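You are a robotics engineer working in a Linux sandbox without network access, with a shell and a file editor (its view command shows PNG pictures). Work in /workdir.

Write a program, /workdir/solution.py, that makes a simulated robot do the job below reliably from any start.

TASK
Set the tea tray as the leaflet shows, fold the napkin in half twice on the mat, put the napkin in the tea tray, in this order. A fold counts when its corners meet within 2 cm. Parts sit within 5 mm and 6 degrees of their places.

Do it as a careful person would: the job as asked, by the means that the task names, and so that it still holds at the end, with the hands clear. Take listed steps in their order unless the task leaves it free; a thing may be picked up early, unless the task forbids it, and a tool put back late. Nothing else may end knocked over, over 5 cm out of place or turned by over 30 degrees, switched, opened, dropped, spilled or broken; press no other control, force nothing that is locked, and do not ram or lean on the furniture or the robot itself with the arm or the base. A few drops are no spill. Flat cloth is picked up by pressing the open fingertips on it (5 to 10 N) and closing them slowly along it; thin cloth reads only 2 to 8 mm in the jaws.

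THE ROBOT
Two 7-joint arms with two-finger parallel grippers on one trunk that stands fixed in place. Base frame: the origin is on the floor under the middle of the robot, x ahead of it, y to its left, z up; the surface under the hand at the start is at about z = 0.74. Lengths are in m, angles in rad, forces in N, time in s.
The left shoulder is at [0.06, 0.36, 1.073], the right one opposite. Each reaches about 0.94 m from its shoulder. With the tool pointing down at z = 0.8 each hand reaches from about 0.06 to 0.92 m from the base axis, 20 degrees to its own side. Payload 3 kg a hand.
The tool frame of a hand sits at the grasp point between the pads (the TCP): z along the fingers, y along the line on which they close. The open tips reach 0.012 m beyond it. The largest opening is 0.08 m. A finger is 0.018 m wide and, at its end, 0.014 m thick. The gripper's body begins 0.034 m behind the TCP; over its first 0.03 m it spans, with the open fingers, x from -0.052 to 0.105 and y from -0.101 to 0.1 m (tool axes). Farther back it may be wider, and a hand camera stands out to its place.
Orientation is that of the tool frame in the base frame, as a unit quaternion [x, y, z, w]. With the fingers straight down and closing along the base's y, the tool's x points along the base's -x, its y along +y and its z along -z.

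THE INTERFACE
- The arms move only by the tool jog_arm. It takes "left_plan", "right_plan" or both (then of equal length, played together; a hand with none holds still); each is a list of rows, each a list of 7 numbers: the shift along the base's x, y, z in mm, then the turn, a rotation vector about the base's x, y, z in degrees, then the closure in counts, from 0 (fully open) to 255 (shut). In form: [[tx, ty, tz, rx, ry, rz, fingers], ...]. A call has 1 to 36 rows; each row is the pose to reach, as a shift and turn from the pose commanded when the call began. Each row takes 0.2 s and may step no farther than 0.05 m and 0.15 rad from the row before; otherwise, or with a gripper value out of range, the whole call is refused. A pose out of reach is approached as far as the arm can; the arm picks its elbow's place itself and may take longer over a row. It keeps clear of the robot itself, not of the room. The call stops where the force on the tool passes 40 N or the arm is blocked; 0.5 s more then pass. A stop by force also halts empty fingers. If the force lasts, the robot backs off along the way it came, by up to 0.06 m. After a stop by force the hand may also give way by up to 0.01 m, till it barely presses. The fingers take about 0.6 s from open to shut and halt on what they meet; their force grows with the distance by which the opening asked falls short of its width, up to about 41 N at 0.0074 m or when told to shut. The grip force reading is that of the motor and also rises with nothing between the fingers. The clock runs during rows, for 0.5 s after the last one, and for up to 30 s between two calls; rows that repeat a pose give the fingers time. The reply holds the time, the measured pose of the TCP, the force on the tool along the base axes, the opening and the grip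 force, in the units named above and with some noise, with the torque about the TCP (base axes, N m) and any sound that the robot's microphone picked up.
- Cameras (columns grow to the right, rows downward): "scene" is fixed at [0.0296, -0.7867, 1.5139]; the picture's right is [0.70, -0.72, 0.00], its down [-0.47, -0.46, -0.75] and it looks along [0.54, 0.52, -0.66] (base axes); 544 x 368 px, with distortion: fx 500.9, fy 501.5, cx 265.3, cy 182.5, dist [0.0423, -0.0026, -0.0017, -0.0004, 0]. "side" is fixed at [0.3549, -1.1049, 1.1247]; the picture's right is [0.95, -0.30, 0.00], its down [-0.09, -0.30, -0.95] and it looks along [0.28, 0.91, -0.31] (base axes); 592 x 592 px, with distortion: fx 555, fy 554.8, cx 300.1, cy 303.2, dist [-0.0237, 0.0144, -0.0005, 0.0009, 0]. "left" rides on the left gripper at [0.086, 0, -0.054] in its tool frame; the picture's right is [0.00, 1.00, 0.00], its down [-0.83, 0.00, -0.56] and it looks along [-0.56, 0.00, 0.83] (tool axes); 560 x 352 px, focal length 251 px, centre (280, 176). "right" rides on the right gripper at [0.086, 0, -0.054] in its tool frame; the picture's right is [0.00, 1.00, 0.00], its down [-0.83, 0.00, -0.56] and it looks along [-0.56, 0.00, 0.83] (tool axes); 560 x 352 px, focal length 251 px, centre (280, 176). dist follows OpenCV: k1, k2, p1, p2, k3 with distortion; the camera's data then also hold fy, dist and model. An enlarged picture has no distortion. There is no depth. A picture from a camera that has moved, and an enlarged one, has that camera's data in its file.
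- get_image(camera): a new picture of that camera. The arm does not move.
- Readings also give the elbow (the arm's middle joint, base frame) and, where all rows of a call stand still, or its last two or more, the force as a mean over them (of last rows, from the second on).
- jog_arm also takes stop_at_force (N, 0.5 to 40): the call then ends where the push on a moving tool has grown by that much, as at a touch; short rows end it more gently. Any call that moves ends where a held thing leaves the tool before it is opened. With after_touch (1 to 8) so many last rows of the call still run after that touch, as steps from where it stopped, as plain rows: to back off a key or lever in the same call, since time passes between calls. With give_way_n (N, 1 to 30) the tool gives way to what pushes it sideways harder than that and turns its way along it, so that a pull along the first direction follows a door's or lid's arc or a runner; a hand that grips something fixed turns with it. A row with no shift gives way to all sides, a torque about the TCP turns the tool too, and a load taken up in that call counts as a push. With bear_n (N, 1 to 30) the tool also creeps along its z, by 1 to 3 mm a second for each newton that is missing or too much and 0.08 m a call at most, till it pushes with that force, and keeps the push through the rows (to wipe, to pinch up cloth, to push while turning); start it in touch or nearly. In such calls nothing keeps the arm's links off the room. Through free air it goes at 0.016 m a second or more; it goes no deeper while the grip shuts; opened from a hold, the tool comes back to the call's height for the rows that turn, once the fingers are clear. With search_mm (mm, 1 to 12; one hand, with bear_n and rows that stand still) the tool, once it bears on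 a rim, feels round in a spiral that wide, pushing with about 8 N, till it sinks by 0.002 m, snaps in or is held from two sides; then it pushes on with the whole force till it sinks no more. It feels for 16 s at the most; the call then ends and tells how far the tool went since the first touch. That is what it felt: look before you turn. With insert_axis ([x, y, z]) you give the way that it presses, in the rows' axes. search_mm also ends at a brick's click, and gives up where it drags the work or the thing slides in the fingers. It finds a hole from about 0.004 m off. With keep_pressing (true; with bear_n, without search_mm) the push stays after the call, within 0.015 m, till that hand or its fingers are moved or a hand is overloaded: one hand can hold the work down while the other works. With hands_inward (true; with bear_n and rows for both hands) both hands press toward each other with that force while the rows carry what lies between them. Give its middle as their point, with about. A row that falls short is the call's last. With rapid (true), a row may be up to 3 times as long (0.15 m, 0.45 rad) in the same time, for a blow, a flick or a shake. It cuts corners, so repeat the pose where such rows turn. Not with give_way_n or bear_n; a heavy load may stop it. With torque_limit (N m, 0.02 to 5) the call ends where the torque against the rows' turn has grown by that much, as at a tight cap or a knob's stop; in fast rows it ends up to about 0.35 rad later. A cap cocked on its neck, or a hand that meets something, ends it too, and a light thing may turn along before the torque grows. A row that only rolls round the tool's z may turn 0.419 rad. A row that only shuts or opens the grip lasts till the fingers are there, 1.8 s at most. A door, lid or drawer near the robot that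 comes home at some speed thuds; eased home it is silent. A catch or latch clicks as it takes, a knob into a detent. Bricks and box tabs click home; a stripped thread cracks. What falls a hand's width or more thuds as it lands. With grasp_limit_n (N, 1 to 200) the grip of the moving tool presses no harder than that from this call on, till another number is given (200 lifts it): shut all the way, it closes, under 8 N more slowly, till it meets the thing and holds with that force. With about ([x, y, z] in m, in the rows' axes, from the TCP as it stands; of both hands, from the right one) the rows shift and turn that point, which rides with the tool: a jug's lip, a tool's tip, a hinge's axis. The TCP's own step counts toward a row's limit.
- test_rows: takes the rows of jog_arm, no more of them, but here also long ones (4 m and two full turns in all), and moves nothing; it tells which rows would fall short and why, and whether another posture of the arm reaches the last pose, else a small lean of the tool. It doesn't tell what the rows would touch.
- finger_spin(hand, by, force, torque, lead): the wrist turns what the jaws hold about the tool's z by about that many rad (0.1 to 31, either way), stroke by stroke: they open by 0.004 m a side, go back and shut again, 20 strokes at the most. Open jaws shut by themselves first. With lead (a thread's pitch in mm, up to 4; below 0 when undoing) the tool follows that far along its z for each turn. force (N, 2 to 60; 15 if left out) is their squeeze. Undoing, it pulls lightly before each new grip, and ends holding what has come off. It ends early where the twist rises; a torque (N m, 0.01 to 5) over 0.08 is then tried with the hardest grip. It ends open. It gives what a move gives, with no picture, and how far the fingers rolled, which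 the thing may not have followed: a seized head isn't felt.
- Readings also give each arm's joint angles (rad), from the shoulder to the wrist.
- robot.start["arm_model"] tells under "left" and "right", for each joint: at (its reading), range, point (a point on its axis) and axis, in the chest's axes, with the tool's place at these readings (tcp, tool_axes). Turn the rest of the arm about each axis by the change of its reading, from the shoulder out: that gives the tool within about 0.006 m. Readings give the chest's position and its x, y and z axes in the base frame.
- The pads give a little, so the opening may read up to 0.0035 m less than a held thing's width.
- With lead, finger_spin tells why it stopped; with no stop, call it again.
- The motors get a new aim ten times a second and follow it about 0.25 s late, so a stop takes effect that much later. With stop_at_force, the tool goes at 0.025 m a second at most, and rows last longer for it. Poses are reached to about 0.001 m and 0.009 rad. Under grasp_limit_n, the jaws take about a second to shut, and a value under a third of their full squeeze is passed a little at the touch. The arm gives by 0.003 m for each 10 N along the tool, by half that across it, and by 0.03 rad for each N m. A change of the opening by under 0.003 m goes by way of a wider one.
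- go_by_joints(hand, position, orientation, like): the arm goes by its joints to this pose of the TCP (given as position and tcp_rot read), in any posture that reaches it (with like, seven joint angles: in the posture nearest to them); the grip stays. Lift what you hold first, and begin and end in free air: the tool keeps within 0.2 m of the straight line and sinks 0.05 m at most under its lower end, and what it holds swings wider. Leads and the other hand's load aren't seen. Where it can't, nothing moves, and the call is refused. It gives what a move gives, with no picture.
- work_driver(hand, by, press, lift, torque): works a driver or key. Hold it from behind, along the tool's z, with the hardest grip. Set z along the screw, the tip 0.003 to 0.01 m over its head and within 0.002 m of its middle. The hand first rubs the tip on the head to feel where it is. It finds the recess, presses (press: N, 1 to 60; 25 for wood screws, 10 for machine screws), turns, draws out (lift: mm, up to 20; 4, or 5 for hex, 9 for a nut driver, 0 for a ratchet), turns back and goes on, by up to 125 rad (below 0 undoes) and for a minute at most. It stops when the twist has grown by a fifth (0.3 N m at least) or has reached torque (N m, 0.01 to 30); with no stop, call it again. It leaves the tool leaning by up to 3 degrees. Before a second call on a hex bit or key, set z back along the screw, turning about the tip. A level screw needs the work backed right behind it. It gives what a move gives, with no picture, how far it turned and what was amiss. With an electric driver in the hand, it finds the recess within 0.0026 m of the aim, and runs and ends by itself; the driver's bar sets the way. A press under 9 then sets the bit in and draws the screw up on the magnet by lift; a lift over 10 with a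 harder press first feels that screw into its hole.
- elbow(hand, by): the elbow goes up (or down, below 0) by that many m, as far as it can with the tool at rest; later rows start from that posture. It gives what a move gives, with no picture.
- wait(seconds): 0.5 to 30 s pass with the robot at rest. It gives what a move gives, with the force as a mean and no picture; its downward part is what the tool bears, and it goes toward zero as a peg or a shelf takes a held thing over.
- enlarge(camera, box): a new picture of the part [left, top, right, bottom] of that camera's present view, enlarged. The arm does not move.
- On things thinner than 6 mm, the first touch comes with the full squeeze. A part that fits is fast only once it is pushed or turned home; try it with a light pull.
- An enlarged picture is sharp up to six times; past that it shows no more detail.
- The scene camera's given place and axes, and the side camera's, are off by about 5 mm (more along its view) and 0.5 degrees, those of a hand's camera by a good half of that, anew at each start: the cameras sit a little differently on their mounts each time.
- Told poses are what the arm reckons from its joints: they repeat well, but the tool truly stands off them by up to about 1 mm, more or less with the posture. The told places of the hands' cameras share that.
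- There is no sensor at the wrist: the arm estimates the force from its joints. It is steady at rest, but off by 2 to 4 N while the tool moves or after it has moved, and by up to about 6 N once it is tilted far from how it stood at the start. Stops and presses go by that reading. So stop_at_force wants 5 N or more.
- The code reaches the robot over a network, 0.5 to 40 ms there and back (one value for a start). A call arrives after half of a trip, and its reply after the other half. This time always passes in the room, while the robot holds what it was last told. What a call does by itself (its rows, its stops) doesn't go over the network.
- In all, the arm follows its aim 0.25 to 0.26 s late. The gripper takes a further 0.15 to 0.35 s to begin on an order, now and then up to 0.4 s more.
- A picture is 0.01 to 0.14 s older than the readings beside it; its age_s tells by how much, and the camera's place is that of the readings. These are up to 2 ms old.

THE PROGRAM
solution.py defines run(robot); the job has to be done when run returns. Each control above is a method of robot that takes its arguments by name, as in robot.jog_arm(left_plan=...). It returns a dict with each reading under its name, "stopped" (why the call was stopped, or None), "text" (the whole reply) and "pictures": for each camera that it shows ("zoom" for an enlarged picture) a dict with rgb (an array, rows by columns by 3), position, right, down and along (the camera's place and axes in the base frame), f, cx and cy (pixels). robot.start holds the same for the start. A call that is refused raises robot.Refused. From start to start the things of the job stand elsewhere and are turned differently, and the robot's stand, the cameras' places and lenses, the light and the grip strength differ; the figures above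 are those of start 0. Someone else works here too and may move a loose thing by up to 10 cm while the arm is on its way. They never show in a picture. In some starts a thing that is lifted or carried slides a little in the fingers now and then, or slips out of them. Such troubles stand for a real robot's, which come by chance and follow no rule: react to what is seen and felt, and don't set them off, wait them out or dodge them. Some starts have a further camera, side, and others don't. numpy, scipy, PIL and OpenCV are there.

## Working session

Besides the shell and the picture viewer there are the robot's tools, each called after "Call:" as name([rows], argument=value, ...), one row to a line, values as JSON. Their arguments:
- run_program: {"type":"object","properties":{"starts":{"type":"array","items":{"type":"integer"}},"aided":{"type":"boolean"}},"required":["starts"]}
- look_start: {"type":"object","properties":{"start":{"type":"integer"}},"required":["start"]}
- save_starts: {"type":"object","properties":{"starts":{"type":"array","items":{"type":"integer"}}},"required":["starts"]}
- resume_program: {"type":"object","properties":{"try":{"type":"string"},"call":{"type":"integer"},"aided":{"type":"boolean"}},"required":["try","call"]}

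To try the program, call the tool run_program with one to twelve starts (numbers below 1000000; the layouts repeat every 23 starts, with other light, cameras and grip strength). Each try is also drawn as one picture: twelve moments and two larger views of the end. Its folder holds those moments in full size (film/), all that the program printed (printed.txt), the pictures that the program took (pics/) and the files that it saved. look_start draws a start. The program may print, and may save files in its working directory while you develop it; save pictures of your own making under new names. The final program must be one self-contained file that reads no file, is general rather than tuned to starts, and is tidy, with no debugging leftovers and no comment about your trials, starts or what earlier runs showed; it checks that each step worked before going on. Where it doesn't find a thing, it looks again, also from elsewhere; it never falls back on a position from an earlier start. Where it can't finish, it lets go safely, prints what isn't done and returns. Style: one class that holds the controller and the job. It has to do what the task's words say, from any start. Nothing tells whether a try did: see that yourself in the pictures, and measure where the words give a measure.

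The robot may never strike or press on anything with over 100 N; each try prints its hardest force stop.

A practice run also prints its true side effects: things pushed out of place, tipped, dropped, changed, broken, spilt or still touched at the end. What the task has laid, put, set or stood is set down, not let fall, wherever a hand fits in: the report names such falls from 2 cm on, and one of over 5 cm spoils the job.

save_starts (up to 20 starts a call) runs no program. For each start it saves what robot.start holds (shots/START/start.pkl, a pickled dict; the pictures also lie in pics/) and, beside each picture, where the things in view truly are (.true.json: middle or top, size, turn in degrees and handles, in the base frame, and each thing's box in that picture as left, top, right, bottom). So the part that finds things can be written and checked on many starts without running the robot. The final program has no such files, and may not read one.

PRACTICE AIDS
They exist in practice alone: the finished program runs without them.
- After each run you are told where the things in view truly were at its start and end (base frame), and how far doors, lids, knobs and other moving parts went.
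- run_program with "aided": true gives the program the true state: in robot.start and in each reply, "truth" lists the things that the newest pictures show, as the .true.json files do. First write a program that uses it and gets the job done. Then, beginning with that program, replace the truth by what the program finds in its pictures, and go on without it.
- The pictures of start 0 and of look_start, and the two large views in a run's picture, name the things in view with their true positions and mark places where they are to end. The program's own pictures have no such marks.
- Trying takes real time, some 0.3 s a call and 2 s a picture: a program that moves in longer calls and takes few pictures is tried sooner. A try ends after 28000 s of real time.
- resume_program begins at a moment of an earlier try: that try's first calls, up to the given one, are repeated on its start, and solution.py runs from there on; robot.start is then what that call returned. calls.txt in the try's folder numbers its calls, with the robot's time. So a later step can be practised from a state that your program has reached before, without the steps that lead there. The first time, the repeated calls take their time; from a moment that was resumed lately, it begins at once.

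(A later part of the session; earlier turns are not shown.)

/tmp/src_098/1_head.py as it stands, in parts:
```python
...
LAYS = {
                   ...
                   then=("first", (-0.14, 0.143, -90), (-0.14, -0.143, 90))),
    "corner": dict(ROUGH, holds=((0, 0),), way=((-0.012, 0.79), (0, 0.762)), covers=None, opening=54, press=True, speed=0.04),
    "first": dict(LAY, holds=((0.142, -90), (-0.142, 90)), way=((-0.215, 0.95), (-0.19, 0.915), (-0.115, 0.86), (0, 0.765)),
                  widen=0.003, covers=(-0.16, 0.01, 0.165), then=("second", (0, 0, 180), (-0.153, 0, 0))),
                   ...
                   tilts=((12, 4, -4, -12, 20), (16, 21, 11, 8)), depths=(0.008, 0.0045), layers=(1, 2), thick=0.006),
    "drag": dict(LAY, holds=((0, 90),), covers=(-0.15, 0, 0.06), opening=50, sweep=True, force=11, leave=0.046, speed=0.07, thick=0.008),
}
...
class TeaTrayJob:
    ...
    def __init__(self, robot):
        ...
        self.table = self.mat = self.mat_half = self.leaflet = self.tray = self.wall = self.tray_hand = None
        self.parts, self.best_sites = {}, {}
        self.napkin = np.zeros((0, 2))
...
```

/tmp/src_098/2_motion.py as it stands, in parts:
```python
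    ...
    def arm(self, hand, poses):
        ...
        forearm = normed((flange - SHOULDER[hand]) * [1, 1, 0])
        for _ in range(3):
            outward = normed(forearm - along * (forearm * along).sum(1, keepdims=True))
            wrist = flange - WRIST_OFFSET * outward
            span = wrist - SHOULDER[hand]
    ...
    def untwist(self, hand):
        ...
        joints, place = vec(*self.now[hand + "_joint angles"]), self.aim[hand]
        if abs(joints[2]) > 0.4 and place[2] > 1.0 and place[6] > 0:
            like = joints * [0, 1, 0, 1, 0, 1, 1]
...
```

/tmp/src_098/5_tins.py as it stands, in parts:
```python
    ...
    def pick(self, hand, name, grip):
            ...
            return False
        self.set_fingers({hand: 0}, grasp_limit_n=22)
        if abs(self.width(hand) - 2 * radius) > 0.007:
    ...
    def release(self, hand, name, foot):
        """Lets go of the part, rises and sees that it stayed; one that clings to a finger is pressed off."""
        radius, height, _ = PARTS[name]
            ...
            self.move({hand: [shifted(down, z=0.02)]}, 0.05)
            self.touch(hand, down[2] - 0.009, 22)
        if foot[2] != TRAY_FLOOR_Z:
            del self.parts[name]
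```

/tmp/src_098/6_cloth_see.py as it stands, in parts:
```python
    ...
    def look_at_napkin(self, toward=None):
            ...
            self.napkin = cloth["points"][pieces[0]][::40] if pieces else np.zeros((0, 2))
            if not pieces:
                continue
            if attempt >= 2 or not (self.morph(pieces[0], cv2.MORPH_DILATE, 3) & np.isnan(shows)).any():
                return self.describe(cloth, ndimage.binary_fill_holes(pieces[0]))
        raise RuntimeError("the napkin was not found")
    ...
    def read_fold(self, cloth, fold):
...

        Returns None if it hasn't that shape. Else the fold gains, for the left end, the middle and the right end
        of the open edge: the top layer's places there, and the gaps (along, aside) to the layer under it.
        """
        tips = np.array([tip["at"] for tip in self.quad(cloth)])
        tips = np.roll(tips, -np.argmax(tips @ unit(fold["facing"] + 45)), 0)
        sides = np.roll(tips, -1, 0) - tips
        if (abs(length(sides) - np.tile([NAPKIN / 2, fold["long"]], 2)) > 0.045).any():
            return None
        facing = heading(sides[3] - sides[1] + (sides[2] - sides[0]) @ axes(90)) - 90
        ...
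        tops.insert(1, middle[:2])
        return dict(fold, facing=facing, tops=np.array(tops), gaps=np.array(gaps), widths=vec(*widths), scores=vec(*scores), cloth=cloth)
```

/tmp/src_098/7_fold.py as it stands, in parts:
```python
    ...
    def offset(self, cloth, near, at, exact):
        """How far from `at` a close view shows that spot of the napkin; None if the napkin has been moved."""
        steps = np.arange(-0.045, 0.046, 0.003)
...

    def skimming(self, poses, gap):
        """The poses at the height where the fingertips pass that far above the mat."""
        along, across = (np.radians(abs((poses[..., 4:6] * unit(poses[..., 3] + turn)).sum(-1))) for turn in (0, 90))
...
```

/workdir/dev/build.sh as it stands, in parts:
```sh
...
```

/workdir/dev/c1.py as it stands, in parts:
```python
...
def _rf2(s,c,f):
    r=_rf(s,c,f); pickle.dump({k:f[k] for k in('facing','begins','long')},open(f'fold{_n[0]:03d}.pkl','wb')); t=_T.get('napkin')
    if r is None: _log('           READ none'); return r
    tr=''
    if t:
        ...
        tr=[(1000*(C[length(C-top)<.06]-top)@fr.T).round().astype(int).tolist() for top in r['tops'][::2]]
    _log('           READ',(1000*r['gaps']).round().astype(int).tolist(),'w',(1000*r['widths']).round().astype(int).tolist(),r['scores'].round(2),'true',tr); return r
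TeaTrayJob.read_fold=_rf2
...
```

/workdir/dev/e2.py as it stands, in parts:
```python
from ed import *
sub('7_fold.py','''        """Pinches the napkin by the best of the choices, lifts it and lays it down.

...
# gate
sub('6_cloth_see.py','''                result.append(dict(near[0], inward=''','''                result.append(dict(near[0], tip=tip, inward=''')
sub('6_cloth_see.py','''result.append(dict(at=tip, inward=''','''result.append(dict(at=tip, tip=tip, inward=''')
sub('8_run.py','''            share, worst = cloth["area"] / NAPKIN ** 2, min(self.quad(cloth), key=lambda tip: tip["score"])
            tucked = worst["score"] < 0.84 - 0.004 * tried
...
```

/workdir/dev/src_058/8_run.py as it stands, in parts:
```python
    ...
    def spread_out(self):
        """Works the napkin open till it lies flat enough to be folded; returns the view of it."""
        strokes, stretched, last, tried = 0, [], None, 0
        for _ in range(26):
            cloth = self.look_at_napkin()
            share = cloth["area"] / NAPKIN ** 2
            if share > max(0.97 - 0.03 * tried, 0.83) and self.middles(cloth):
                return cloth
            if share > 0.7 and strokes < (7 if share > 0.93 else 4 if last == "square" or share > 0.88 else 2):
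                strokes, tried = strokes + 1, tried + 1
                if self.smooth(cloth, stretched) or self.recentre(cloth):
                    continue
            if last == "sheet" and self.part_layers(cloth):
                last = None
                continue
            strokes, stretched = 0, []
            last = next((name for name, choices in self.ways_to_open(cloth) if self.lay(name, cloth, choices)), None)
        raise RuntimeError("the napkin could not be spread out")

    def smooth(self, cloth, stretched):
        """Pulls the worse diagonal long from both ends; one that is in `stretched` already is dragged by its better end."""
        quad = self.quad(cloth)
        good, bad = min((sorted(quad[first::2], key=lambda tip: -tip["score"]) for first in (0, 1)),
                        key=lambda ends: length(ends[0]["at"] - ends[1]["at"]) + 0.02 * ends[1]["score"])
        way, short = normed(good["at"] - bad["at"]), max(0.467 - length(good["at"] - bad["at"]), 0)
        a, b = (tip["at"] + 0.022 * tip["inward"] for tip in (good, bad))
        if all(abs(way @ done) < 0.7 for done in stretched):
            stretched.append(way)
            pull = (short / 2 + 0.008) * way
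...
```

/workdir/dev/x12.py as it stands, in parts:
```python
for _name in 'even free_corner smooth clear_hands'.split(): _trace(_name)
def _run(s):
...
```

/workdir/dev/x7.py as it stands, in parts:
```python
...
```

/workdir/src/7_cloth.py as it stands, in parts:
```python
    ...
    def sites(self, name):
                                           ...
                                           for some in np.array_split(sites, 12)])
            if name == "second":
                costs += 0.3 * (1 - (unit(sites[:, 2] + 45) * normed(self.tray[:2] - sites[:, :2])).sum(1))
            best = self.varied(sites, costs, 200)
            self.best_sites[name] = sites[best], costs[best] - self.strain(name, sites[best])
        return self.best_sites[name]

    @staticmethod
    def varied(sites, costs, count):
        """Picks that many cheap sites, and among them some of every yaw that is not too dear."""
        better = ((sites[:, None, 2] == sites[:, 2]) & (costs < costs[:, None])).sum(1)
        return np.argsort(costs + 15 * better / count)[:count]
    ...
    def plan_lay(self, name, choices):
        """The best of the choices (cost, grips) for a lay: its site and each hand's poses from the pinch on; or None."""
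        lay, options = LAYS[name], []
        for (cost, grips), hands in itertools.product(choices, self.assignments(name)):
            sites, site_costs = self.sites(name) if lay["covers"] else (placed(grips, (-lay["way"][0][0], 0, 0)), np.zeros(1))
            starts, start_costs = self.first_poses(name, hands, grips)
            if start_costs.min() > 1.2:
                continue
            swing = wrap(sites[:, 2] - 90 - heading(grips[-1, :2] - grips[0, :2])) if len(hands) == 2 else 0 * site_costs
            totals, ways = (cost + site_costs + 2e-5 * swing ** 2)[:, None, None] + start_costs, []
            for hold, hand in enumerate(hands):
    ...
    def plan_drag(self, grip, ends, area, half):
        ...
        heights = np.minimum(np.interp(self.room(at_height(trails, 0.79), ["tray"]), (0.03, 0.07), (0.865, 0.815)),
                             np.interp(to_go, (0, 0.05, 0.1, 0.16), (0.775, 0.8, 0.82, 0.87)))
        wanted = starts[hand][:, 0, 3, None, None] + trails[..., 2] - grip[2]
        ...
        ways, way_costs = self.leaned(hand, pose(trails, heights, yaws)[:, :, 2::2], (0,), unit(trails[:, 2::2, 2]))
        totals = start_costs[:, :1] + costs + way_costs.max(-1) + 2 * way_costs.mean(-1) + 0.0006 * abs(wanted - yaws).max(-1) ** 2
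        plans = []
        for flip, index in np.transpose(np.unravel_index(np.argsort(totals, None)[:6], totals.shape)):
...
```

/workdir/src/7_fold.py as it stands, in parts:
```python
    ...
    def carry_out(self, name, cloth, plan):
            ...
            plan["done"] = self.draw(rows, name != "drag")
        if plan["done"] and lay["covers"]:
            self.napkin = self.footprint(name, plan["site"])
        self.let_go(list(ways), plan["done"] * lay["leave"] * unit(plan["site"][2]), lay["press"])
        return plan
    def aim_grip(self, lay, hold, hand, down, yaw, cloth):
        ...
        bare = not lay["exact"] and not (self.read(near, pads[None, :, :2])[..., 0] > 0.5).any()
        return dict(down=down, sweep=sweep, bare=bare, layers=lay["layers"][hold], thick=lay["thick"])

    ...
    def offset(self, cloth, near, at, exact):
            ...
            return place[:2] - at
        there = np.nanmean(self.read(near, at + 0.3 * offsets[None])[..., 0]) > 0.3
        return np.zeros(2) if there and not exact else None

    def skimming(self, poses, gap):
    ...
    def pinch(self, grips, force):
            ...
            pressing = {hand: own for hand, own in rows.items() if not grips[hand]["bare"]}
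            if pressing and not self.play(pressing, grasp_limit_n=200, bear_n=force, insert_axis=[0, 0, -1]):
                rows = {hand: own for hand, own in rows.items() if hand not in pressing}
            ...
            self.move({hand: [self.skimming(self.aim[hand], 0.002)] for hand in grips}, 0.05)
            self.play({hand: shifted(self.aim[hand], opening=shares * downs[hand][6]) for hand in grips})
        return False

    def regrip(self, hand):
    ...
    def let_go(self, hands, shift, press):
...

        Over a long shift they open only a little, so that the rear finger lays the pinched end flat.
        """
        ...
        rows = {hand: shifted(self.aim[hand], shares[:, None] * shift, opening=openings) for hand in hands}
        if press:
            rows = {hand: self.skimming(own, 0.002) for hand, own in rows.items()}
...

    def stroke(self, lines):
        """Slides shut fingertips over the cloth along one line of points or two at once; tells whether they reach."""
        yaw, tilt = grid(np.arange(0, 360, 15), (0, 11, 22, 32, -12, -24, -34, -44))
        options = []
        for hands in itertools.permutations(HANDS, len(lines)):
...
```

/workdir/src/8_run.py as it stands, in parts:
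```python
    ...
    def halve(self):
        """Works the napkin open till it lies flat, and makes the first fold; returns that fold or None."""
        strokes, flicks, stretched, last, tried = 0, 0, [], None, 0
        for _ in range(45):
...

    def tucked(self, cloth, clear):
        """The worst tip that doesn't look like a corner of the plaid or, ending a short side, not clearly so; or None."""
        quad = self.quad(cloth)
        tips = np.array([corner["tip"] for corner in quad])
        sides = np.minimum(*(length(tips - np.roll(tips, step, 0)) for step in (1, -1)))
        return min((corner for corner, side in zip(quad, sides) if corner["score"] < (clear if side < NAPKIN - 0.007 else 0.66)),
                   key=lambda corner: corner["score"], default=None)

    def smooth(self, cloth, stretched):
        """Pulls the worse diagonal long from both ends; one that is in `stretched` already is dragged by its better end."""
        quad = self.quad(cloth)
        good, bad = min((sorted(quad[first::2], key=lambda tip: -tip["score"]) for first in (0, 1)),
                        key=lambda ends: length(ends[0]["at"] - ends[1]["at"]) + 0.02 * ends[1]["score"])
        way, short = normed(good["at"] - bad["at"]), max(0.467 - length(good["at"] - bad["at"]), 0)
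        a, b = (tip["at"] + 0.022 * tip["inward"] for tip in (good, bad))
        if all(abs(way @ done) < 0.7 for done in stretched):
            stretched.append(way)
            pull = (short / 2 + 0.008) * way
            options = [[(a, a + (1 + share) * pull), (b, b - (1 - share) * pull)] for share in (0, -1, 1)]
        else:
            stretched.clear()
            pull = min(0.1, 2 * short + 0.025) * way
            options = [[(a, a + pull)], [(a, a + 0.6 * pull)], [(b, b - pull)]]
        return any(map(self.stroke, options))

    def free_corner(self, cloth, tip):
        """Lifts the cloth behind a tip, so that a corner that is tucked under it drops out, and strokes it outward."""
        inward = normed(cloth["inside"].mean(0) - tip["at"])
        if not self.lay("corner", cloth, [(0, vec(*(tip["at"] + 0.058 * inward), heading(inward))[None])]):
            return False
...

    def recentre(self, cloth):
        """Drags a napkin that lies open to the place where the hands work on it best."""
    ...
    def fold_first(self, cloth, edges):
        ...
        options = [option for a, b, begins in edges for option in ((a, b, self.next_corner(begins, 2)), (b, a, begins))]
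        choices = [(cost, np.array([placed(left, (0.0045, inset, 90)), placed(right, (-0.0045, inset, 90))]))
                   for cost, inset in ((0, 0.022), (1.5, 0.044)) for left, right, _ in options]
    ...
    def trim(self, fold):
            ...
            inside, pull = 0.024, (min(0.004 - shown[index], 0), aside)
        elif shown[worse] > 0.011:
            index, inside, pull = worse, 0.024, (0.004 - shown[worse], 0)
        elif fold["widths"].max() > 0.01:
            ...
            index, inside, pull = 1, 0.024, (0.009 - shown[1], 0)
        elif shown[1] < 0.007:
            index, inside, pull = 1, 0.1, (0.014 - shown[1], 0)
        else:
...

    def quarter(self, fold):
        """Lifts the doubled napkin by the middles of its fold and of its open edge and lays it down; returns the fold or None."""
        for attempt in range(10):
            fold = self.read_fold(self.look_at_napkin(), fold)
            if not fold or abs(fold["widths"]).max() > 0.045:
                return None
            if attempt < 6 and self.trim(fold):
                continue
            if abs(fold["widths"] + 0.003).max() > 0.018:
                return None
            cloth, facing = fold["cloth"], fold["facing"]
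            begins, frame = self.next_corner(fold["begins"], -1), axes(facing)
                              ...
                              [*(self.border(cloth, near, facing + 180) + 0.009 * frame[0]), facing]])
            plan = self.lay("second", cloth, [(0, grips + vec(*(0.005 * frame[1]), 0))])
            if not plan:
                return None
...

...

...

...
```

View /workdir/dev/a.png

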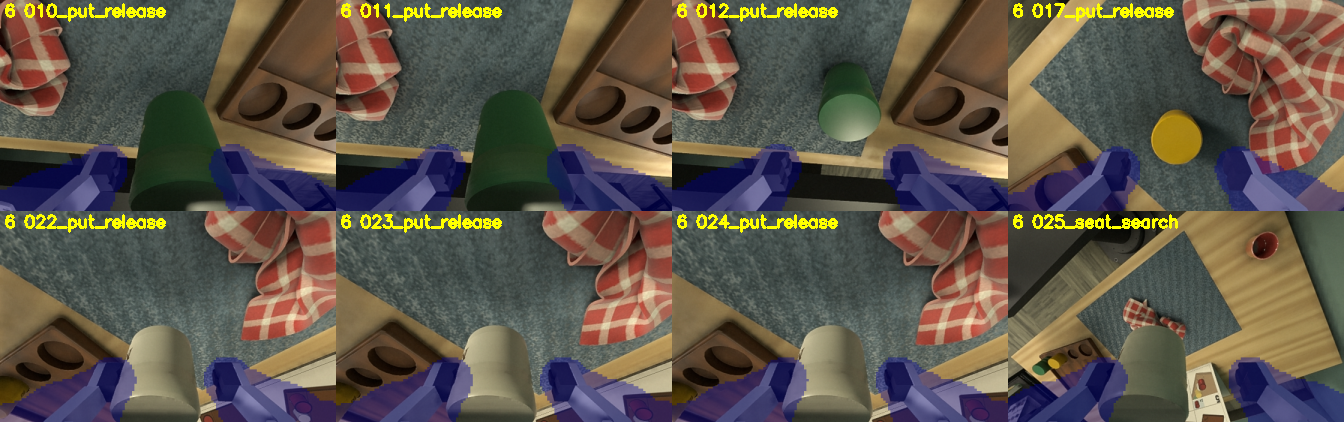

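```bash
cd /workdir/dev; cat > e1.py <<'EOF'
from ed import *
# a
sub('7_cloth.py','''            if name == "second":
                costs += 0.3 * (1 - (unit(sites[:, 2] + 45) * normed(self.tray[:2] - sites[:, :2])).sum(1))
            best = self.varied(sites, costs, 200)
            self.best_sites[name] = sites[best], costs[best] - self.strain(name, sites[best])
''','''            if name == "second":
                costs += 0.3 * (1 - (unit(sites[:, 2] + 45) * normed(self.tray[:2] - sites[:, :2])).sum(1))
            if name == "first":
                for own in sites[:, 2] == np.unique(sites[:, 2])[:, None]:
                    plan = self.plan_lay("second", [(0, placed(sites[own][costs[own].argmin()], lay["then"][1:]))])
                    costs[own] += 0.6 * plan["cost"] if plan else 6
            best = self.varied(sites, costs, 200)
            costs = costs[best] - self.strain(name, sites[best])
            self.best_sites[name] = sites[best], costs - costs[0]
''')
sub('7_cloth.py','''            sites, site_costs = self.sites(name) if lay["covers"] else (placed(grips, (-lay["way"][0][0], 0, 0)), np.zeros(1))
            starts, start_costs = self.first_poses(name, hands, grips)
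            if start_costs.min() > 1.2:
                continue
''','''            starts, start_costs = self.first_poses(name, hands, grips)
            if start_costs.min() > 1.2:
                continue
            cost += (0.5 if name == "second" else 3.5) * sum(length(grips[:, :2] - miss).min() < 0.025 for miss in self.misses)
''')
sub('7_cloth.py','''        lay, options = LAYS[name], []
        for (cost''','''        lay, options, (sites, site_costs) = LAYS[name], [], self.sites(name)
        for (cost''')
sub('1_head.py','''    "corner": dict(ROUGH, holds=((0, 0),), way=((-0.012, 0.79), (0, 0.762)), covers=None, opening=54, press=True, speed=0.04),
''','')
sub('1_head.py','self.parts, self.best_sites = {}, {}','self.parts, self.best_sites, self.misses = {}, {}, []')
sub('1_head.py','force=11, leave=0.046,','force=11, leave=0.036,')
sub('7_fold.py','''        if plan["done"] and lay["covers"]:
            self.napkin = self.footprint(name, plan["site"])
''','''        if plan["done"]:
            self.napkin, self.misses = self.footprint(name, plan["site"]), []
''')
# l
sub('7_fold.py','''        return dict(down=down, sweep=sweep, bare=bare, layers=lay["layers"][hold], thick=lay["thick"])''',
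'''        by_rim = self.room(at_height(down, TRAY_FLOOR_Z + 0.005)) < 0.04
        return dict(down=down, sweep=sweep, bare=bare, layers=lay["layers"][hold], thick=min(lay["thick"], 0.009 if by_rim else 1))''')
# c
sub('7_fold.py','''        there = np.nanmean(self.read(near, at + 0.3 * offsets[None])[..., 0]) > 0.3
        return np.zeros(2) if there and not exact else None
''','''        seen = self.read(near, at + offsets[None])[0, :, 0]
        stayed = np.nanmean(abs(seen - shows)) < 0.1 if exact else np.nanmean(seen[length(offsets) < 0.016]) > 0.3
        return np.zeros(2) if stayed else None
''')
# h
sub('7_fold.py','bear_n=force, insert_axis','bear_n=max(force, 7 + 1.5 * attempt), insert_axis')
sub('7_fold.py','''            self.play({hand: shifted(self.aim[hand], opening=shares * downs[hand][6]) for hand in grips})
        return False''','''            self.play({hand: shifted(self.aim[hand], opening=shares * downs[hand][6]) for hand in grips})
        self.misses += [grip["down"][:2] for grip in grips.values()]
        return False''')
# d
cut('7_fold.py','''        Over a long shift they open''','''        if press:''','''        A long shift follows the opening, so that the rear finger lays the pinched end flat.
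        """
        shares = np.r_[np.linspace(0, 1, 6), 1]
        slides = shares if length(shift) < 0.03 else np.r_[0 * shares, shares[1:]]
        openings = 46 * np.pad(shares, (0, len(slides) - len(shares)), "edge")
        rows = {hand: shifted(self.aim[hand], slides[:, None] * shift, opening=openings) for hand in hands}
''')
sub('7_cloth.py','(0.775, 0.8, 0.82, 0.87)','(0.778, 0.8, 0.82, 0.87)')
sub('7_cloth.py','''        totals = start_costs[:, :1] + costs + way_costs.max(-1) + 2 * way_costs.mean(-1) + 0.0006 * abs(wanted - yaws).max(-1) ** 2
''','''        left_at = shifted(ways[:, :, -1], LAYS["drag"]["leave"] * unit(trails[:, -1, 2]), opening=46)
        totals = (start_costs[:, :1] + costs + way_costs.max(-1) + 2 * way_costs.mean(-1)
                  + 0.0006 * abs(wanted - yaws).max(-1) ** 2 + self.crowding(self.slack({hand: left_at}), 0.002))
''')
# stroke ends on table
sub('7_fold.py','''        yaw, tilt = grid(np.arange(0, 360, 15), (0, 11, 22, 32, -12, -24, -34, -44))
''','''        if not ((self.table[0] + 0.025 < lines) & (lines < self.table[1] - 0.025)).all():
            return False
        yaw, tilt = grid(np.arange(0, 360, 15), (0, 11, 22, 32, -12, -24, -34, -44))
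''')
# k
sub('2_motion.py','place[2] > 1.0 and place[6] > 0:','place[2] > 1.0 and (place[6] > 0 or self.width(hand) < 0.0006):')
# j
sub('5_tins.py','grasp_limit_n=22','grasp_limit_n=17')
sub('5_tins.py','''        for _ in range(3):
            self.rise([hand], 0.075)
''','''        for _ in range(5):
            self.rise([hand], 0.075)
''')
sub('5_tins.py','''            self.touch(hand, down[2] - 0.009, 22)
''','''            self.touch(hand, down[2] - 0.024, 16)
            self.set_fingers({hand: 2000 * radius + 26})
''')
sub('5_tins.py','one that clings to a finger is pressed off.','one that clings to a finger is held down while they open.')
# fold dict in place
cut('6_cloth_see.py','''        Returns None if it hasn't that shape.''','''        tips = np.array(''','''        Tells whether it has that shape. If so the fold gains, for the left end, the middle and the right end
        of the open edge: the top layer's places there, and the gaps (along, aside) to the layer under it.
        """
''')
sub('6_cloth_see.py','''> 0.045).any():
            return None''','''> 0.045).any():
            return False''')
sub('6_cloth_see.py','''        return dict(fold, facing=facing, tops=np.array(tops), gaps=np.array(gaps), widths=vec(*widths), scores=vec(*scores), cloth=cloth)
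''','''        fold.update(facing=facing, tops=np.array(tops), gaps=np.array(gaps), widths=vec(*widths), scores=vec(*scores), cloth=cloth)
        return True
''')
# halve / smooth
cut('8_run.py','''        strokes, flicks, stretched''','''    def tucked(''','''        strokes, stretched, last, tried = 0, [], None, 0
        for _ in range(70):
            cloth = self.look_at_napkin()
            share, tucked = cloth["area"] / NAPKIN ** 2, tried < 20 and self.tucked(cloth, 0.84 - 0.004 * tried)
            edges = self.middles(cloth) if not tucked and share > max(0.97 - 0.015 * tried, 0.9) else []
            if edges:
                plan, fold = self.fold_first(cloth, edges)
                if fold:
                    return fold
                if plan or self.recentre(cloth):
                    continue
            if share > 0.7 and strokes < (8 if share > 0.93 else 4 if last == "square" or share > 0.88 else 2):
                strokes, tried = strokes + 1, tried + 1
                if self.smooth(cloth, stretched) or self.recentre(cloth):
                    continue
            if last == "sheet" and self.part_layers(cloth):
                last = None
                continue
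            strokes, stretched, last = 0, [], self.open_out(cloth)
        return None

    def open_out(self, cloth):
        """Makes the most promising lay that is in reach; returns its name."""
        return next((name for name, choices in self.ways_to_open(cloth) if self.lay(name, cloth, choices)), None)

''')
cut('8_run.py','''    def tucked(''','''    def recentre(''','''    def tucked(self, cloth, clear):
        """Tells whether a tip doesn't look like a corner of the plaid or, ending a short side, not clearly so."""
        quad = self.quad(cloth)
        tips = np.array([corner["tip"] for corner in quad])
        sides = np.minimum(*(length(tips - np.roll(tips, step, 0)) for step in (1, -1)))
        return any(corner["score"] < (clear if side < NAPKIN - 0.007 else 0.66) for corner, side in zip(quad, sides))

    def smooth(self, cloth, stretched):
        """Pulls the worse diagonal long from both ends.

        One that is long or in `stretched` already is dragged by its better end, which rolls out a corner that is tucked under.
        """
        quad = self.quad(cloth)
        good, bad = min((sorted(quad[first::2], key=lambda tip: -tip["score"]) for first in (0, 1)),
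                        key=lambda ends: length(ends[0]["at"] - ends[1]["at"]) + 0.05 * ends[1]["score"])
        way, short = normed(good["at"] - bad["at"]), max(0.467 - length(good["at"] - bad["at"]), 0)
        a, b = (tip["at"] + 0.022 * tip["inward"] for tip in (good, bad))
        if short > 0.005 and all(abs(way @ done) < 0.7 for done in stretched):
            stretched.append(way)
            pull = (short / 2 + 0.008) * way
            options = [[(a, a + (1 + share) * pull), (b, b - (1 - share) * pull)] for share in (0, -1, 1)]
        else:
            stretched.clear()
            pull = np.clip(2 * short + 0.025, 0.065, 0.1)
            options = [[(a, a + share * pull * unit(heading(way) + turn))] for share in (1, 0.6) for turn in (0, 35, -35)]
            options.append([(b, b - pull * way)])
        return any(map(self.stroke, options))

''')
sub('8_run.py','placed(left, (0.0045, inset, 90)), placed(right, (-0.0045, inset, 90))','placed(left, (0.0085, inset, 90)), placed(right, (-0.0085, inset, 90))')
sub('8_run.py','''        elif shown[worse] > 0.011:
            index, inside, pull = worse, 0.024, (0.004 - shown[worse], 0)''','''        elif shown[worse] > 0.012:
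            index, inside, pull = worse, 0.024, (0.006 - shown[worse], 0)''')
sub('8_run.py','''        elif shown[1] < 0.007:
            index, inside, pull = 1, 0.1, (0.014 - shown[1], 0)''','''        elif shown[1] < 0.0055:
            index, inside, pull = 1, 0.1, (0.012 - shown[1], 0)''')
cut('8_run.py','''    def quarter(''','''            cloth, facing = fold["cloth"]''','''    def quarter(self, fold):
        """Lifts the doubled napkin by the middles of its fold and of its open edge and lays it down; tells whether it did."""
        for attempt in range(10):
            if not self.read_fold(self.look_at_napkin(), fold) or abs(fold["widths"]).max() > 0.045:
                return False
            if attempt < 6 and self.trim(fold):
                continue
            if abs(fold["widths"] + 0.003).max() > 0.018:
                return False
''')
cut('8_run.py','''            plan = self.lay("second"''','''    # ---------------------------------------------------------------- the job''','''            plan = self.lay("second", cloth, [(0, grips + vec(*(0.007 * frame[1]), 0))])
            if not plan:
                return False
            if plan["done"]:
                fold.update(facing=plan["site"][2], begins=begins, long=NAPKIN / 2)
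                return True
        return False

    def corner_spread(self, fold):
        """How far apart the four corners lie: from the layers that show, and from how much longer or wider the top one is."""
        frame, top, ((_, left), _, (shown, right)) = axes(fold["facing"]), fold["tops"][2], fold["gaps"]
        wider = 2 * (self.border(fold["cloth"], top + vec(0.03, 0.125) @ frame, fold["facing"] + 90) - top) @ frame[1] - NAPKIN
        return np.hypot(max(fold["widths"][1], 0) - min(shown, 0), max(left, 0.7 * (wider - 0.005), 0) - min(right, 0))

    def even(self, fold):
        """Works on the twice folded napkin till its four corners meet; tells whether they do.

        A drag by the closed corner lines the layers up behind it, and a stroke draws the top one over those that show.
        """
        for attempt in range(6):
            if not self.read_fold(self.look_at_napkin(toward=fold["facing"] + 225), fold):
                return False
            apart, middle = self.corner_spread(fold), self.napkin.mean(0)
            if apart < (0.015 if attempt < 2 else 0.019) and fold["scores"][1] > 0.7:
                return True
            if attempt == 5 or apart > 0.07:
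                break
            (_, left), _, (shown, right) = fold["gaps"]
            frame, pull = axes(fold["facing"]), vec(min(shown + 0.003, 0), left + right + 0.003)
            start = fold["tops"][2] + vec(0.024, 0.024 if pull[1] < 0 else 0.07) @ frame
            may_stroke = length(pull) > 0.008 and attempt % 2 == (self.ground(middle) == MAT_Z)
            if not (may_stroke and self.stroke([(start, start + pull @ frame)])):
                turns = fold["facing"] + np.arange(-75, 166, 30)
                ends = np.r_[at_height(middle + 0.19 * unit(turns), turns), at_height(self.mat[:2] + 0.08 * unit(turns), turns)]
                self.drag(fold, ends, self.mat, self.mat_half)
        return False

    def drag(self, fold, ends, area, half):
        """Draws the folded napkin by its closed corner to one of the ends, within that area, and notes how it then faces."""
        hand, inside, way = self.tray_hand, fold["cloth"]["inside"], fold["facing"] + 45
        depths = (inside @ unit(way)).max() - inside @ unit(way)
        grip = vec(*(inside[depths < 0.012].mean(0) - (DRAG_DEPTH - 0.008) * unit(way)), way)
        plan = self.carry_out("drag", fold["cloth"], self.plan_drag(grip, ends, area, half))
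        if plan:
            place = plan["site"] if plan["done"] else vec(*self.aim[hand][:2], way + self.aim[hand][3] - plan["ways"][hand][0][3])
            self.napkin, fold["facing"] = placed(place, DRAG_OUTLINE)[:, :2], place[2] - 45

    def stow(self, fold):
        """Draws the folded napkin over the rim into the tray; tells whether it lies well there."""
        turns = np.outer((-1, 1), (35, 50, 65, 90, 115, 130, 145)).ravel()
        for _ in range(6):
            self.look_at_tray()
            middle = placed(self.tray, (*COMPARTMENT, 0))
            self.drag(fold, placed(middle, at_height(0.088 * unit(turns), turns)), middle, COMPARTMENT_HALF)
            if not self.even(fold):
                break
            if (abs((self.napkin - middle[:2]) @ axes(middle[2]).T) < COMPARTMENT_HALF + 0.012).all():
                return True
        return False

    def reopen(self, fold):
        """Draws the top layer's open corners off the others and lifts the napkin by them."""
        if not self.read_fold(self.look_at_napkin(), fold):
            return
        ends, pull = ([0, 2], (-0.08, 0)) if fold["long"] == NAPKIN else ([2], (-0.07, 0.06))
        frame = axes(fold["facing"])
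        starts = [fold["tops"][end] + vec(0.024, 0.024 * (end - 1)) @ frame for end in ends]
        lines = [(start, start + pull @ frame) for start in starts]
        if self.stroke(lines) or sum(self.stroke([line]) for line in lines):
            cloth, peeled = self.look_at_napkin(), fold["tops"][ends] + pull @ frame
            self.open_out(dict(cloth, corners=[corner for corner in cloth["corners"] if length(corner["at"] - peeled).min() < 0.05]))

    def place_napkin(self):
        """Folds the napkin twice and lays it in the tray; a fold that doesn't hold is opened and made anew."""
        for _ in range(6):
            fold = self.halve()
            if not fold:
                break
            if self.quarter(fold) and self.even(fold) and self.stow(fold):
                return
            self.reopen(fold)
        raise RuntimeError("its corners do not meet")

''')
sub('6_cloth_see.py','''            if not pieces:
                continue
''','''            if not pieces:
                self.shed()
                continue
''')
sub('7_fold.py','''    def stroke(self, lines):''','''    def shed(self):
        """Where the napkin hangs from a finger, lays it out, holds it down with the other hand and draws the finger off."""
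        for hand in HANDS:
            picture, other = self.picture(hand), OTHER[hand]
            below = self.plane(self.aim[hand], (0.02, 0.06), 0.005, self.aim[hand][2] - 0.06, self.aim[hand][3])
            if self.aim[hand][2] < 1.0 or not np.nanmean(self.sample(picture, picture["colour"][..., 0] > 0.4, below)) > 0.08:
                continue
            middle = self.footprint("rope", self.sites("rope")[0][0]).mean(0)
            down = {side: self.within_reach(side, pose(middle + (0, 0.11 * SIDE[side]), 0.79, -90 * SIDE[side], opening=0)) for side in HANDS}
            self.travel({hand: shifted(down[hand], (0, -0.2 * SIDE[hand]), 0.3, 80), other: self.rest(other)})
            self.move({hand: [shifted(down[hand], opening=80)]})
            if self.travel({other: down[other]}):
                self.touch(other, MAT_Z, 12)
                self.move({hand: [shifted(self.aim[hand], (0, 0.06 * SIDE[hand]), 0.16)]}, 0.06, stop_at_force=15)
            self.rise(HANDS)
            self.napkin = middle + 0.15 * unit(np.arange(0, 360, 30))

    def stroke(self, lines):''')
EOF
python3 e1.py; sed -i "s/'even free_corner smooth clear_hands'/'even reopen shed smooth clear_hands'/" x7.py
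python3 - <<'EOF'
s=open('/workdir/dev/c1.py').read()
s=s.replace("""    r=_rf(s,c,f); pickle.dump({k:f[k] for k in('facing','begins','long')},open(f'fold{_n[0]:03d}.pkl','wb')); t=_T.get('napkin')
    if r is None: _log('           READ none'); return r
""","""    pickle.dump({k:f[k] for k in('facing','begins','long')},open(f'fold{_n[0]:03d}.pkl','wb')); r=_rf(s,c,f); t=_T.get('napkin')
    if not r: _log('           READ none'); return r
    r=f
""").replace("r['scores'].round(2),'true',tr); return r","r['scores'].round(2),(f'est{1000*s.corner_spread(r):.0f}' if r['long']<.2 else ''),'true',tr); return True")
open('/workdir/dev/c1.py','w').write(s)
EOF
grep -n 'READ' c1.py x12.py | cut -c1-160; cd ..; dev/build.sh dev/c1.py dev/x12.py dev/x7.py; cat dev/pv.py
```

```text
c1.py:16:    if not r: _log('           READ none'); return r
c1.py:22:    _log('           READ',(1000*r['gaps']).round().astype(int).tolist(),'w',(1000*r['widths']).round().astype(int).tolist(),r['scores'].round(2),(f'es
1944 dev/clean.py
import sys; sys.path.insert(0,'/workdir/dev')
from off import *
def load(f):
    p,st,T=pickle.load(open(f,'rb')); J=TeaTrayJob.__new__(TeaTrayJob); J.__dict__.update(st); J.best_sites={}
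    p['rgb']=p['rgb'].astype(np.float32); p['colour']=p['colour'].astype(np.float32); return J,p,T
def find(run,s,n): return sorted(glob.glob(f'/workdir/runs/{run}_start{s}/p{int(n):03d}_*.pkl'))[0]
def draw(J,p,cloth,t=None,half=(.25,.28),res=.0012,c=None):
    if c is None: c=(cloth['inside'].min(0)+cloth['inside'].max(0))/2
    P=J.plane(c,half,res,.745)[::-1,::-1]; im=np.ascontiguousarray(np.nan_to_num(J.sample(p,p['rgb'],P))[...,::-1].astype(np.uint8))
    Q=lambda q: tuple(np.round(((P[0,0,:2]-np.array(q[:2]))/res)[::-1]).astype(int).tolist())
    if cloth:
        m=(J.read(cloth,P[...,:2])[...,0]>.5).astype(np.uint8); cv2.drawContours(im,cv2.findContours(m,0,1)[0],-1,(160,160,0),1)
        for tip,d in cloth['tips']: cv2.line(im,Q(tip),Q(tip-.012*d),(255,0,255),1)
        for k in cloth['corners']:
            for e in k['edges']:
                cv2.line(im,Q(k['at']),Q(k['at']+.03*e),(0,255,0),1)
            cv2.putText(im,f"{k['score']:.2f}"+''.join('WR'[int(b>0)] for b in k['begins']),Q(k['at']+[.012,.02]),0,.42,(0,255,0),1)
    if t:
        for q in t['own_corners']: cv2.circle(im,Q(q),6,(0,255,255),1)
    return im,Q
if __name__=='__main__':
    run,cols,scale=sys.argv[1],int(sys.argv[2]),float(sys.argv[3]); ims=[];lab=[]
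    for a in sys.argv[4:]:
        s,ns=a.split(':')
        for n in ns.split(','):
            f=find(run,s,n); J,p,T=load(f); im=bgr(p); im[~p['clear']]=im[~p['clear']]*.6+[60,0,0]
            ims.append(cv2.resize(im,None,fx=min(560/im.shape[1],352/im.shape[0]),fy=min(560/im.shape[1],352/im.shape[0]))); lab.append(s+' '+f.split('/')[-1][1:-4])
    mont(ims,cols,'/workdir/dev/a.png',scale,lab)
```

```bash
cd /workdir/dev; sed -i 's/J.best_sites={}$/J.best_sites={}; J.__dict__.setdefault("misses",[])/' pv.py; cat > t62.py <<'EOF'
from looks import *
import re,time
for s in (3,9,17):
    L=open(f'/workdir/runs/098_start{s}/log.txt').read().split('\n'); look=None;n=0
    for i,l in enumerate(L):
        m=re.search(r'pic p(\d+)_(\S+)',l)
        if m:
            if m[2].endswith('look'): look=m[1]
            last=m[1]
        m=re.search(r'offset \[<cloth>, <cloth>, \[(.*?), (.*?)\], True',l)
        if m and '-> offset' not in L[i+1] and n<4:
            n+=1; at=vec(float(m[1]),float(m[2])); J,p,t,cl,im=view(find('098',s,look)); J2,p2,_=load(find('098',s,last)); near=J2.flatten(p2,at,.2)
            steps=np.arange(-0.045,0.046,0.003); o=np.stack(grid(steps,steps),-1)
            print(s,look,last,J.offset(cl,near,at,True),[round(float(np.nanmean(abs(J.read(near,at+d+o[None])[0,:,0]-np.nan_to_num(J.read(cl,at+o[None])[0,:,0])))),3) for d in ([0,0],[.01,0],[0,.01],[.02,0],[0,.02])])
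for n in (56,57,58,59,60,61,54):
    J,p,T=load(find('098',0,n)); hand=p['hand']
    below = J.plane(J.aim[hand], (0.02, 0.06), 0.005, J.aim[hand][2] - 0.06, J.aim[hand][3])
    print(n,hand,J.aim[hand].round(2),np.nanmean(J.sample(p,p['colour'][...,0]>.4,below)))
for s,n in((13,90),(21,84),(9,51)):
    J,p,T=load(find('098',s,n)); t=time.time(); S,C=J.sites('first'); print(s,S[:4].round(2).tolist(),(C+J.strain('first',S))[:4].round(1),round(time.time()-t,1))
EOF
python3 t62.py 2>&1 | cut -c1-220
```

```text
/workdir/dev/t62.py:18: RuntimeWarning: Mean of empty slice
  print(n,hand,J.aim[hand].round(2),np.nanmean(J.sample(p,p['colour'][...,0]>.4,below)))
3 067 068 None [0.141, 0.055, 0.202, 0.085, 0.225]
3 070 072 None [0.154, 0.066, 0.207, 0.091, 0.213]
3 073 075 None [0.151, 0.062, 0.206, 0.091, 0.218]
3 076 078 None [0.153, 0.063, 0.209, 0.09, 0.22]
9 051 052 [0. 0.] [0.016, 0.126, 0.019, 0.261, 0.019]
9 054 055 [0. 0.] [0.012, 0.13, 0.013, 0.264, 0.015]
9 057 058 [0. 0.] [0.012, 0.132, 0.014, 0.265, 0.015]
9 060 061 [0. 0.] [0.029, 0.093, 0.03, 0.236, 0.031]
17 068 070 [ 0.0004 -0.0072] [0.121, 0.127, 0.203, 0.158, 0.288]
17 075 077 None [0.115, 0.129, 0.191, 0.146, 0.275]
17 078 080 None [0.129, 0.144, 0.209, 0.16, 0.291]
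17 081 083 None [0.131, 0.146, 0.21, 0.162, 0.293]
56 left [   0.55    0.      1.13 -120.     15.     25.98   80.  ] 0.0
57 left [  0.46   0.29   1.17 -35.   -14.     0.    80.  ] 0.0
58 right [  0.46  -0.29   1.17  35.   -14.     0.    80.  ] 0.0826295
59 left [  0.6    0.29   1.17 -35.     0.     0.    80.  ] 0.004340278
60 right [ 0.6  -0.29  1.17 35.    0.    0.   80.  ] 0.04236111
61 right [  0.73  -0.25   1.19 105.     5.69 -21.25  80.  ] nan
54 right [  0.41  -0.1    0.85  96.73   1.41 -11.92  40.  ] 0.2862598
13 [[0.72, -0.07, 90.04], [0.74, -0.16, 270.04], [0.72, -0.13, 270.04], [0.74, -0.19, 270.04]] [3.8 4.4 5.  5.4] 4.9
21 [[0.74, -0.0, 45.14], [0.69, -0.04, 90.14], [0.75, -0.19, 270.14], [0.71, -0.04, 75.14]] [0.4 0.7 0.8 0.8] 5.9
9 [[0.5, 0.05, 255.11], [0.52, 0.11, 270.11], [0.52, 0.05, 270.11], [0.5, -0.07, 255.11]] [0.  0.  0.  0.1] 8.1
```

```bash
cd /workdir/dev; cat > e2.py <<'EOF'
from ed import *
cut('7_fold.py','''        seen = self.read(near, at + offsets[None])''','''
    def skimming''','''        shifts = offsets[length(offsets) < 0.016]
        misfits = np.nanmean(abs(self.read(near, at + shifts[:, None] + offsets)[..., 0] - shows), 1) + 2 * length(shifts)
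        return shifts[misfits.argmin()] if misfits.min() < (0.13 if exact else 0.33) else None
''')
sub('7_fold.py','"""How far from `at` a close view shows that spot of the napkin; None if the napkin has been moved."""','"""How far from `at` a close view shows that spot, by the plaid or else by the outline; None if the napkin has been moved."""')
EOF
python3 e2.py; cd ..; dev/build.sh dev/c1.py dev/x12.py dev/x7.py; cd dev; sed -i '/^for n in (56/,$d' t62.py; cat >> t62.py <<'EOF'
for n in (56,57,58,59,60,62,63,64,65,53,51):
    J,p,T=load(find('098',0,n)); hand=p['hand']; o=[]
    for drop,half in((.06,(.02,.06)),(.12,(.03,.08)),(.15,(.04,.1))):
        below = J.plane(J.aim[hand], half, 0.005, J.aim[hand][2] - drop, J.aim[hand][3])
        o.append([round(float(np.nanmean(J.sample(p,p['colour'][...,0]>th,below))),2) for th in(.2,.3,.4)])
    print(n,hand,o)
import collections
res=collections.Counter()
for s in (0,1,2,3,4,5,8,9,13,17,21):
    L=open(f'/workdir/runs/098_start{s}/log.txt').read().split('\n')
    for i,l in enumerate(L):
        m=re.search(r'pic p(\d+)_(\S+)',l)
        if m:
            if m[2].endswith('look'): look=m[1]
            last=m[1]
        m=re.search(r'offset \[<cloth>, <cloth>, \[(.*?), (.*?)\], False',l)
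        if m and ('-> offset' not in L[i+1] or '[0.0, 0.0]' in L[i+1]):
            at=vec(float(m[1]),float(m[2])); J,p,t,cl,im=view(find('098',s,look)); J2,p2,_=load(find('098',s,last)); near=J2.flatten(p2,at,.2)
            r=J.offset(cl,near,at,False); print(s,last,'was','0' if '-> offset' in L[i+1] else None,None if r is None else (1000*r).round(),end='; ')
EOF
python3 t62.py 2>&1 | cut -c1-2500
```

```text
1944 dev/clean.py
3 067 068 [ 0.012 -0.003] [0.141, 0.055, 0.202, 0.085, 0.225]
3 070 072 [ 0.012 -0.003] [0.154, 0.066, 0.207, 0.091, 0.213]
3 073 075 [ 0.012 -0.003] [0.151, 0.062, 0.206, 0.091, 0.218]
3 076 078 [ 0.012 -0.003] [0.153, 0.063, 0.209, 0.09, 0.22]
9 051 052 [0. 0.] [0.016, 0.126, 0.019, 0.261, 0.019]
9 054 055 [0. 0.] [0.012, 0.13, 0.013, 0.264, 0.015]
9 057 058 [0. 0.] [0.012, 0.132, 0.014, 0.265, 0.015]
9 060 061 [0.003 0.   ] [0.029, 0.093, 0.03, 0.236, 0.031]
17 068 070 [ 0.0004 -0.0072] [0.121, 0.127, 0.203, 0.158, 0.288]
17 075 077 [-0.009 -0.006] [0.115, 0.129, 0.191, 0.146, 0.275]
17 078 080 [-0.009 -0.009] [0.129, 0.144, 0.209, 0.16, 0.291]
17 081 083 [-0.009 -0.009] [0.131, 0.146, 0.21, 0.162, 0.293]
56 left [[0.0, 0.0, 0.0], [0.0, 0.0, 0.0], [0.0, 0.0, 0.0]]
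57 left [[0.0, 0.0, 0.0], [0.0, 0.0, 0.0], [0.0, 0.0, 0.0]]
58 right [[0.13, 0.1, 0.08], [0.16, 0.09, 0.03], [0.15, 0.07, 0.02]]
59 left [[0.0, 0.0, 0.0], [0.0, 0.0, 0.0], [0.0, 0.0, 0.0]]
60 right [[0.14, 0.06, 0.04], [0.19, 0.16, 0.12], [0.23, 0.17, 0.1]]
62 left [[0.0, 0.0, 0.0], [0.0, 0.0, 0.0], [0.0, 0.0, 0.0]]
63 right [[0.14, 0.11, 0.1], [0.15, 0.11, 0.07], [0.14, 0.09, 0.05]]
64 left [[0.02, 0.01, 0.01], [0.0, 0.0, 0.0], [0.0, 0.0, 0.0]]
65 right [[0.17, 0.07, 0.04], [0.19, 0.15, 0.11], [0.2, 0.15, 0.1]]
53 left [[0.18, 0.17, 0.16], [0.31, 0.26, 0.23], [0.3, 0.27, 0.24]]
51 right [[0.13, 0.12, 0.11], [0.26, 0.23, 0.2], [0.27, 0.23, 0.2]]
0 037 was 0 [ 0. -3.]; 0 039 was 0 [ 0. -6.]; 0 040 was 0 [0. 0.]; 0 044 was 0 [-3. -9.]; 0 045 was 0 [0. 0.]; 1 034 was 0 [-3.  6.]; 2 031 was 0 [-6. -3.]; 2 034 was 0 [-3.  3.]; 2 036 was 0 [-3.  3.]; 2 039 was 0 [0. 9.]; 2 044 was 0 [0. 0.]; 3 048 was 0 [ -3. -15.]; 3 051 was 0 [3. 9.]; 3 092 was 0 [ -3. -15.]; 3 094 was 0 [ 6. -9.]; 3 096 was 0 [0. 0.]; 3 102 was 0 [ 0. -3.]; 3 106 was 0 [ 3. 15.]; 3 107 was 0 [ 0. -3.]; 4 041 was 0 [0. 0.]; 4 056 was 0 [ 3. 15.]; 4 059 was 0 [3. 0.]; 4 083 was 0 [0. 0.]; 5 037 was 0 [0. 9.]; 5 042 was 0 [3. 6.]; 5 045 was 0 [0. 0.]; 5 061 was 0 [0. 0.]; 8 044 was 0 [0. 3.]; 8 047 was 0 [-3. -6.]; 8 082 was 0 [-3. -6.]; 8 083 was 0 [0. 6.]; 8 093 was 0 [-9.  9.]; 8 098 was 0 [ 3. -6.]; 8 099 was 0 [-3. 12.]; 8 101 was 0 [-6.  6.]; 9 033 was 0 [ 0. -6.]; 9 037 was 0 [-3. -3.]; 9 072 was 0 [0. 3.]; 9 074 was 0 [0. 3.]; 9 076 was 0 [0. 3.]; 9 078 was 0 [-9. -9.]; 9 079 was 0 [0. 0.]; 9 081 was 0 [0. 0.]; 9 083 was 0 [3. 9.]; 9 087 was 0 [0. 0.]; 9 089 was 0 [ 3. -6.]; 9 090 was 0 [-6.  0.]; 13 058 was 0 [-6. -9.]; 13 061 was 0 [0. 0.]; 13 063 was 0 [3. 3.]; 13 065 was 0 [6. 0.]; 13 070 was 0 [-3.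 -3.]; 13 072 was 0 [0. 3.]; 17 041 was 0 [0. 0.]; 17 044 was 0 [-3.  3.]; 17 047 was 0 [ 0. -9.]; 17 086 was 0 [15. -3.]; 17 089 was 0 [9. 0.]; 17 091 was 0 [ 3. 12.]; 17 093 was 0 [-6. 12.]; 17 095 was 0 [-3.  6.]; 17 096 was 0 [ 3. -6.]; 17 100 was 0 [-3.  3.]; 17 101 was 0 [ 3. -6.]; 17 103 was 0 [0. 0.]; 17 106 was 0 [0. 0.]; 21 046 was 0 [0. 0.]; 21 049 was 0 [-3.  9.]; 21 052 was 0 [-3. -3.]; 21 055 was 0 [ 0. -3.]; 21 060 was 0 [ 3. -3.]; 21 088 was 0 [-3.  0.]; 21 094 was 0 [-3.  9.]; 21 097 was 0 [-3.  3.]; 21 099 was 0 [-3. -3.]; 21 100 was 0 [-3.  6.]; 
```

```bash
cd /workdir/dev; cat > e3.py <<'EOF'
from ed import *
sub('7_fold.py','''            below = self.plane(self.aim[hand], (0.02, 0.06), 0.005, self.aim[hand][2] - 0.06, self.aim[hand][3])
            if self.aim[hand][2] < 1.0 or not np.nanmean(self.sample(picture, picture["colour"][..., 0] > 0.4, below)) > 0.08:
''','''            below = self.plane(self.aim[hand], (0.03, 0.08), 0.005, self.aim[hand][2] - 0.12, self.aim[hand][3])
            reddish = (picture["colour"][..., :2] > (0.25, 0.08)).all(-1)
            if self.aim[hand][2] < 1.0 or np.nan_to_num(self.sample(picture, reddish, below)).mean() < 0.06:
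''')
EOF
python3 e3.py; cd ..; dev/build.sh dev/c1.py dev/x12.py dev/x7.py; cd dev; cat > t63.py <<'EOF'
from looks import *
import time
for n in (56,57,58,59,60,63,65):
    J,p,T=load(find('098',0,n)); hand=p['hand']
    below = J.plane(J.aim[hand], (0.03, 0.08), 0.005, J.aim[hand][2] - 0.12, J.aim[hand][3])
    print(n,np.nan_to_num(J.sample(p,(p["colour"][..., :2] > (0.25, 0.08)).all(-1), below)).mean().round(2),end='; ')
print()
class Stop(Exception): pass
def co(s,name,cloth,pl):
    print('  ',name,None if not pl else (round(pl['cost'],2),pl['site'].round(2).tolist()),end=''); return None
TeaTrayJob.carry_out=co
for s,n in((17,65),(17,68),(17,75),(3,67),(3,70)):
    J,p,t,cl,im=view(find('098',s,n)); fold=pickle.load(open(f'/workdir/runs/098_start{s}/fold{n:03d}.pkl','rb')); J.read_fold(cl,fold)
    J.napkin=cl['inside'][::40]; middle=J.napkin.mean(0); print(s,n,middle.round(2),round(1000*J.corner_spread(fold)),end=''); t0=time.time()
    turns = fold["facing"] + np.arange(-75, 166, 30)
    ends = np.r_[at_height(middle + 0.19 * unit(turns), turns), at_height(J.mat[:2] + 0.08 * unit(turns), turns)]
    J.drag(fold, ends, J.mat, J.mat_half)
    turns = np.outer((-1, 1), (35, 50, 65, 90, 115, 130, 145)).ravel(); middle = placed(J.tray, (*COMPARTMENT, 0))
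    J.drag(fold, placed(middle, at_height(0.088 * unit(turns), turns)), middle, COMPARTMENT_HALF); print(' ',round(time.time()-t0,1))
EOF
python3 t63.py; python3 -m pyflakes clean.py 2>&1 | head
```

```text
1945 dev/clean.py
56 0.0; 57 0.0; 58 0.12; 59 0.0; 60 0.17; 63 0.13; 65 0.17; 
17 65 [ 0.68 -0.07] 20   drag (np.float64(0.27), [0.81, 0.07, 53.42])   drag (np.float64(0.67), [0.71, 0.39, 54.49])  1.5
17 68 [0.79 0.03] 6   drag (np.float64(2.34), [0.6, 0.06, 160.17])   drag (np.float64(1.34), [0.64, 0.4, 108.34])  1.3
17 75 [0.64 0.42] 9   drag (np.float64(1.98), [0.66, -0.1, 266.27])   drag (np.float64(2.19), [0.69, 0.24, 291.82])  1.3
3 67 [0.49 0.21] 20   drag (np.float64(0.1), [0.4, 0.17, -151.74])   drag (np.float64(1.02), [0.49, -0.5, -80.56])  1.2
3 70 [0.49 0.21] 20   drag (np.float64(0.11), [0.4, 0.17, -147.47])   drag (np.float64(1.01), [0.49, -0.5, -80.52])  1.3
python3.13: No module named pyflakes
```

```bash
cd /workdir; sed -i 's/^CAP=.*/CAP=1250/' dev/x7.py; dev/build.sh dev/c1.py dev/x12.py dev/x7.py; rm -rf /tmp/src_099; cp -r src /tmp/src_099; python3 - <<'EOF'
import ast,builtins,sys
src=open('/workdir/dev/clean.py').read(); t=ast.parse(src)
cls=[n for n in t.body if isinstance(n,ast.ClassDef)][0]; meth={n.name for n in cls.body if isinstance(n,ast.FunctionDef)}
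attrs={n.attr for n in ast.walk(t) if isinstance(n,ast.Attribute) and isinstance(n.value,ast.Name) and n.value.id=='self'}
st={n.attr for n in ast.walk(t) if isinstance(n,ast.Attribute) and isinstance(n.ctx,ast.Store)}
print('undefined attrs',attrs-meth-st,'unused meths',meth-attrs-{'__init__','run'})
import symtable
g={s.get_name() for s in symtable.symtable(src,'x','exec').get_symbols()}|set(dir(builtins))
def walk(tb):
    for s in tb.get_symbols():
        if s.is_global() and s.get_name() not in g: print('undefined',tb.get_name(),s.get_name())
    for c in tb.get_children(): walk(c)
walk(symtable.symtable(src,'x','exec'))
EOF
df -h /workdir | tail -1
```

```text
1945 dev/clean.py
undefined attrs set() unused meths set()
/dev/vda        252G   16G   66G  20% /
```

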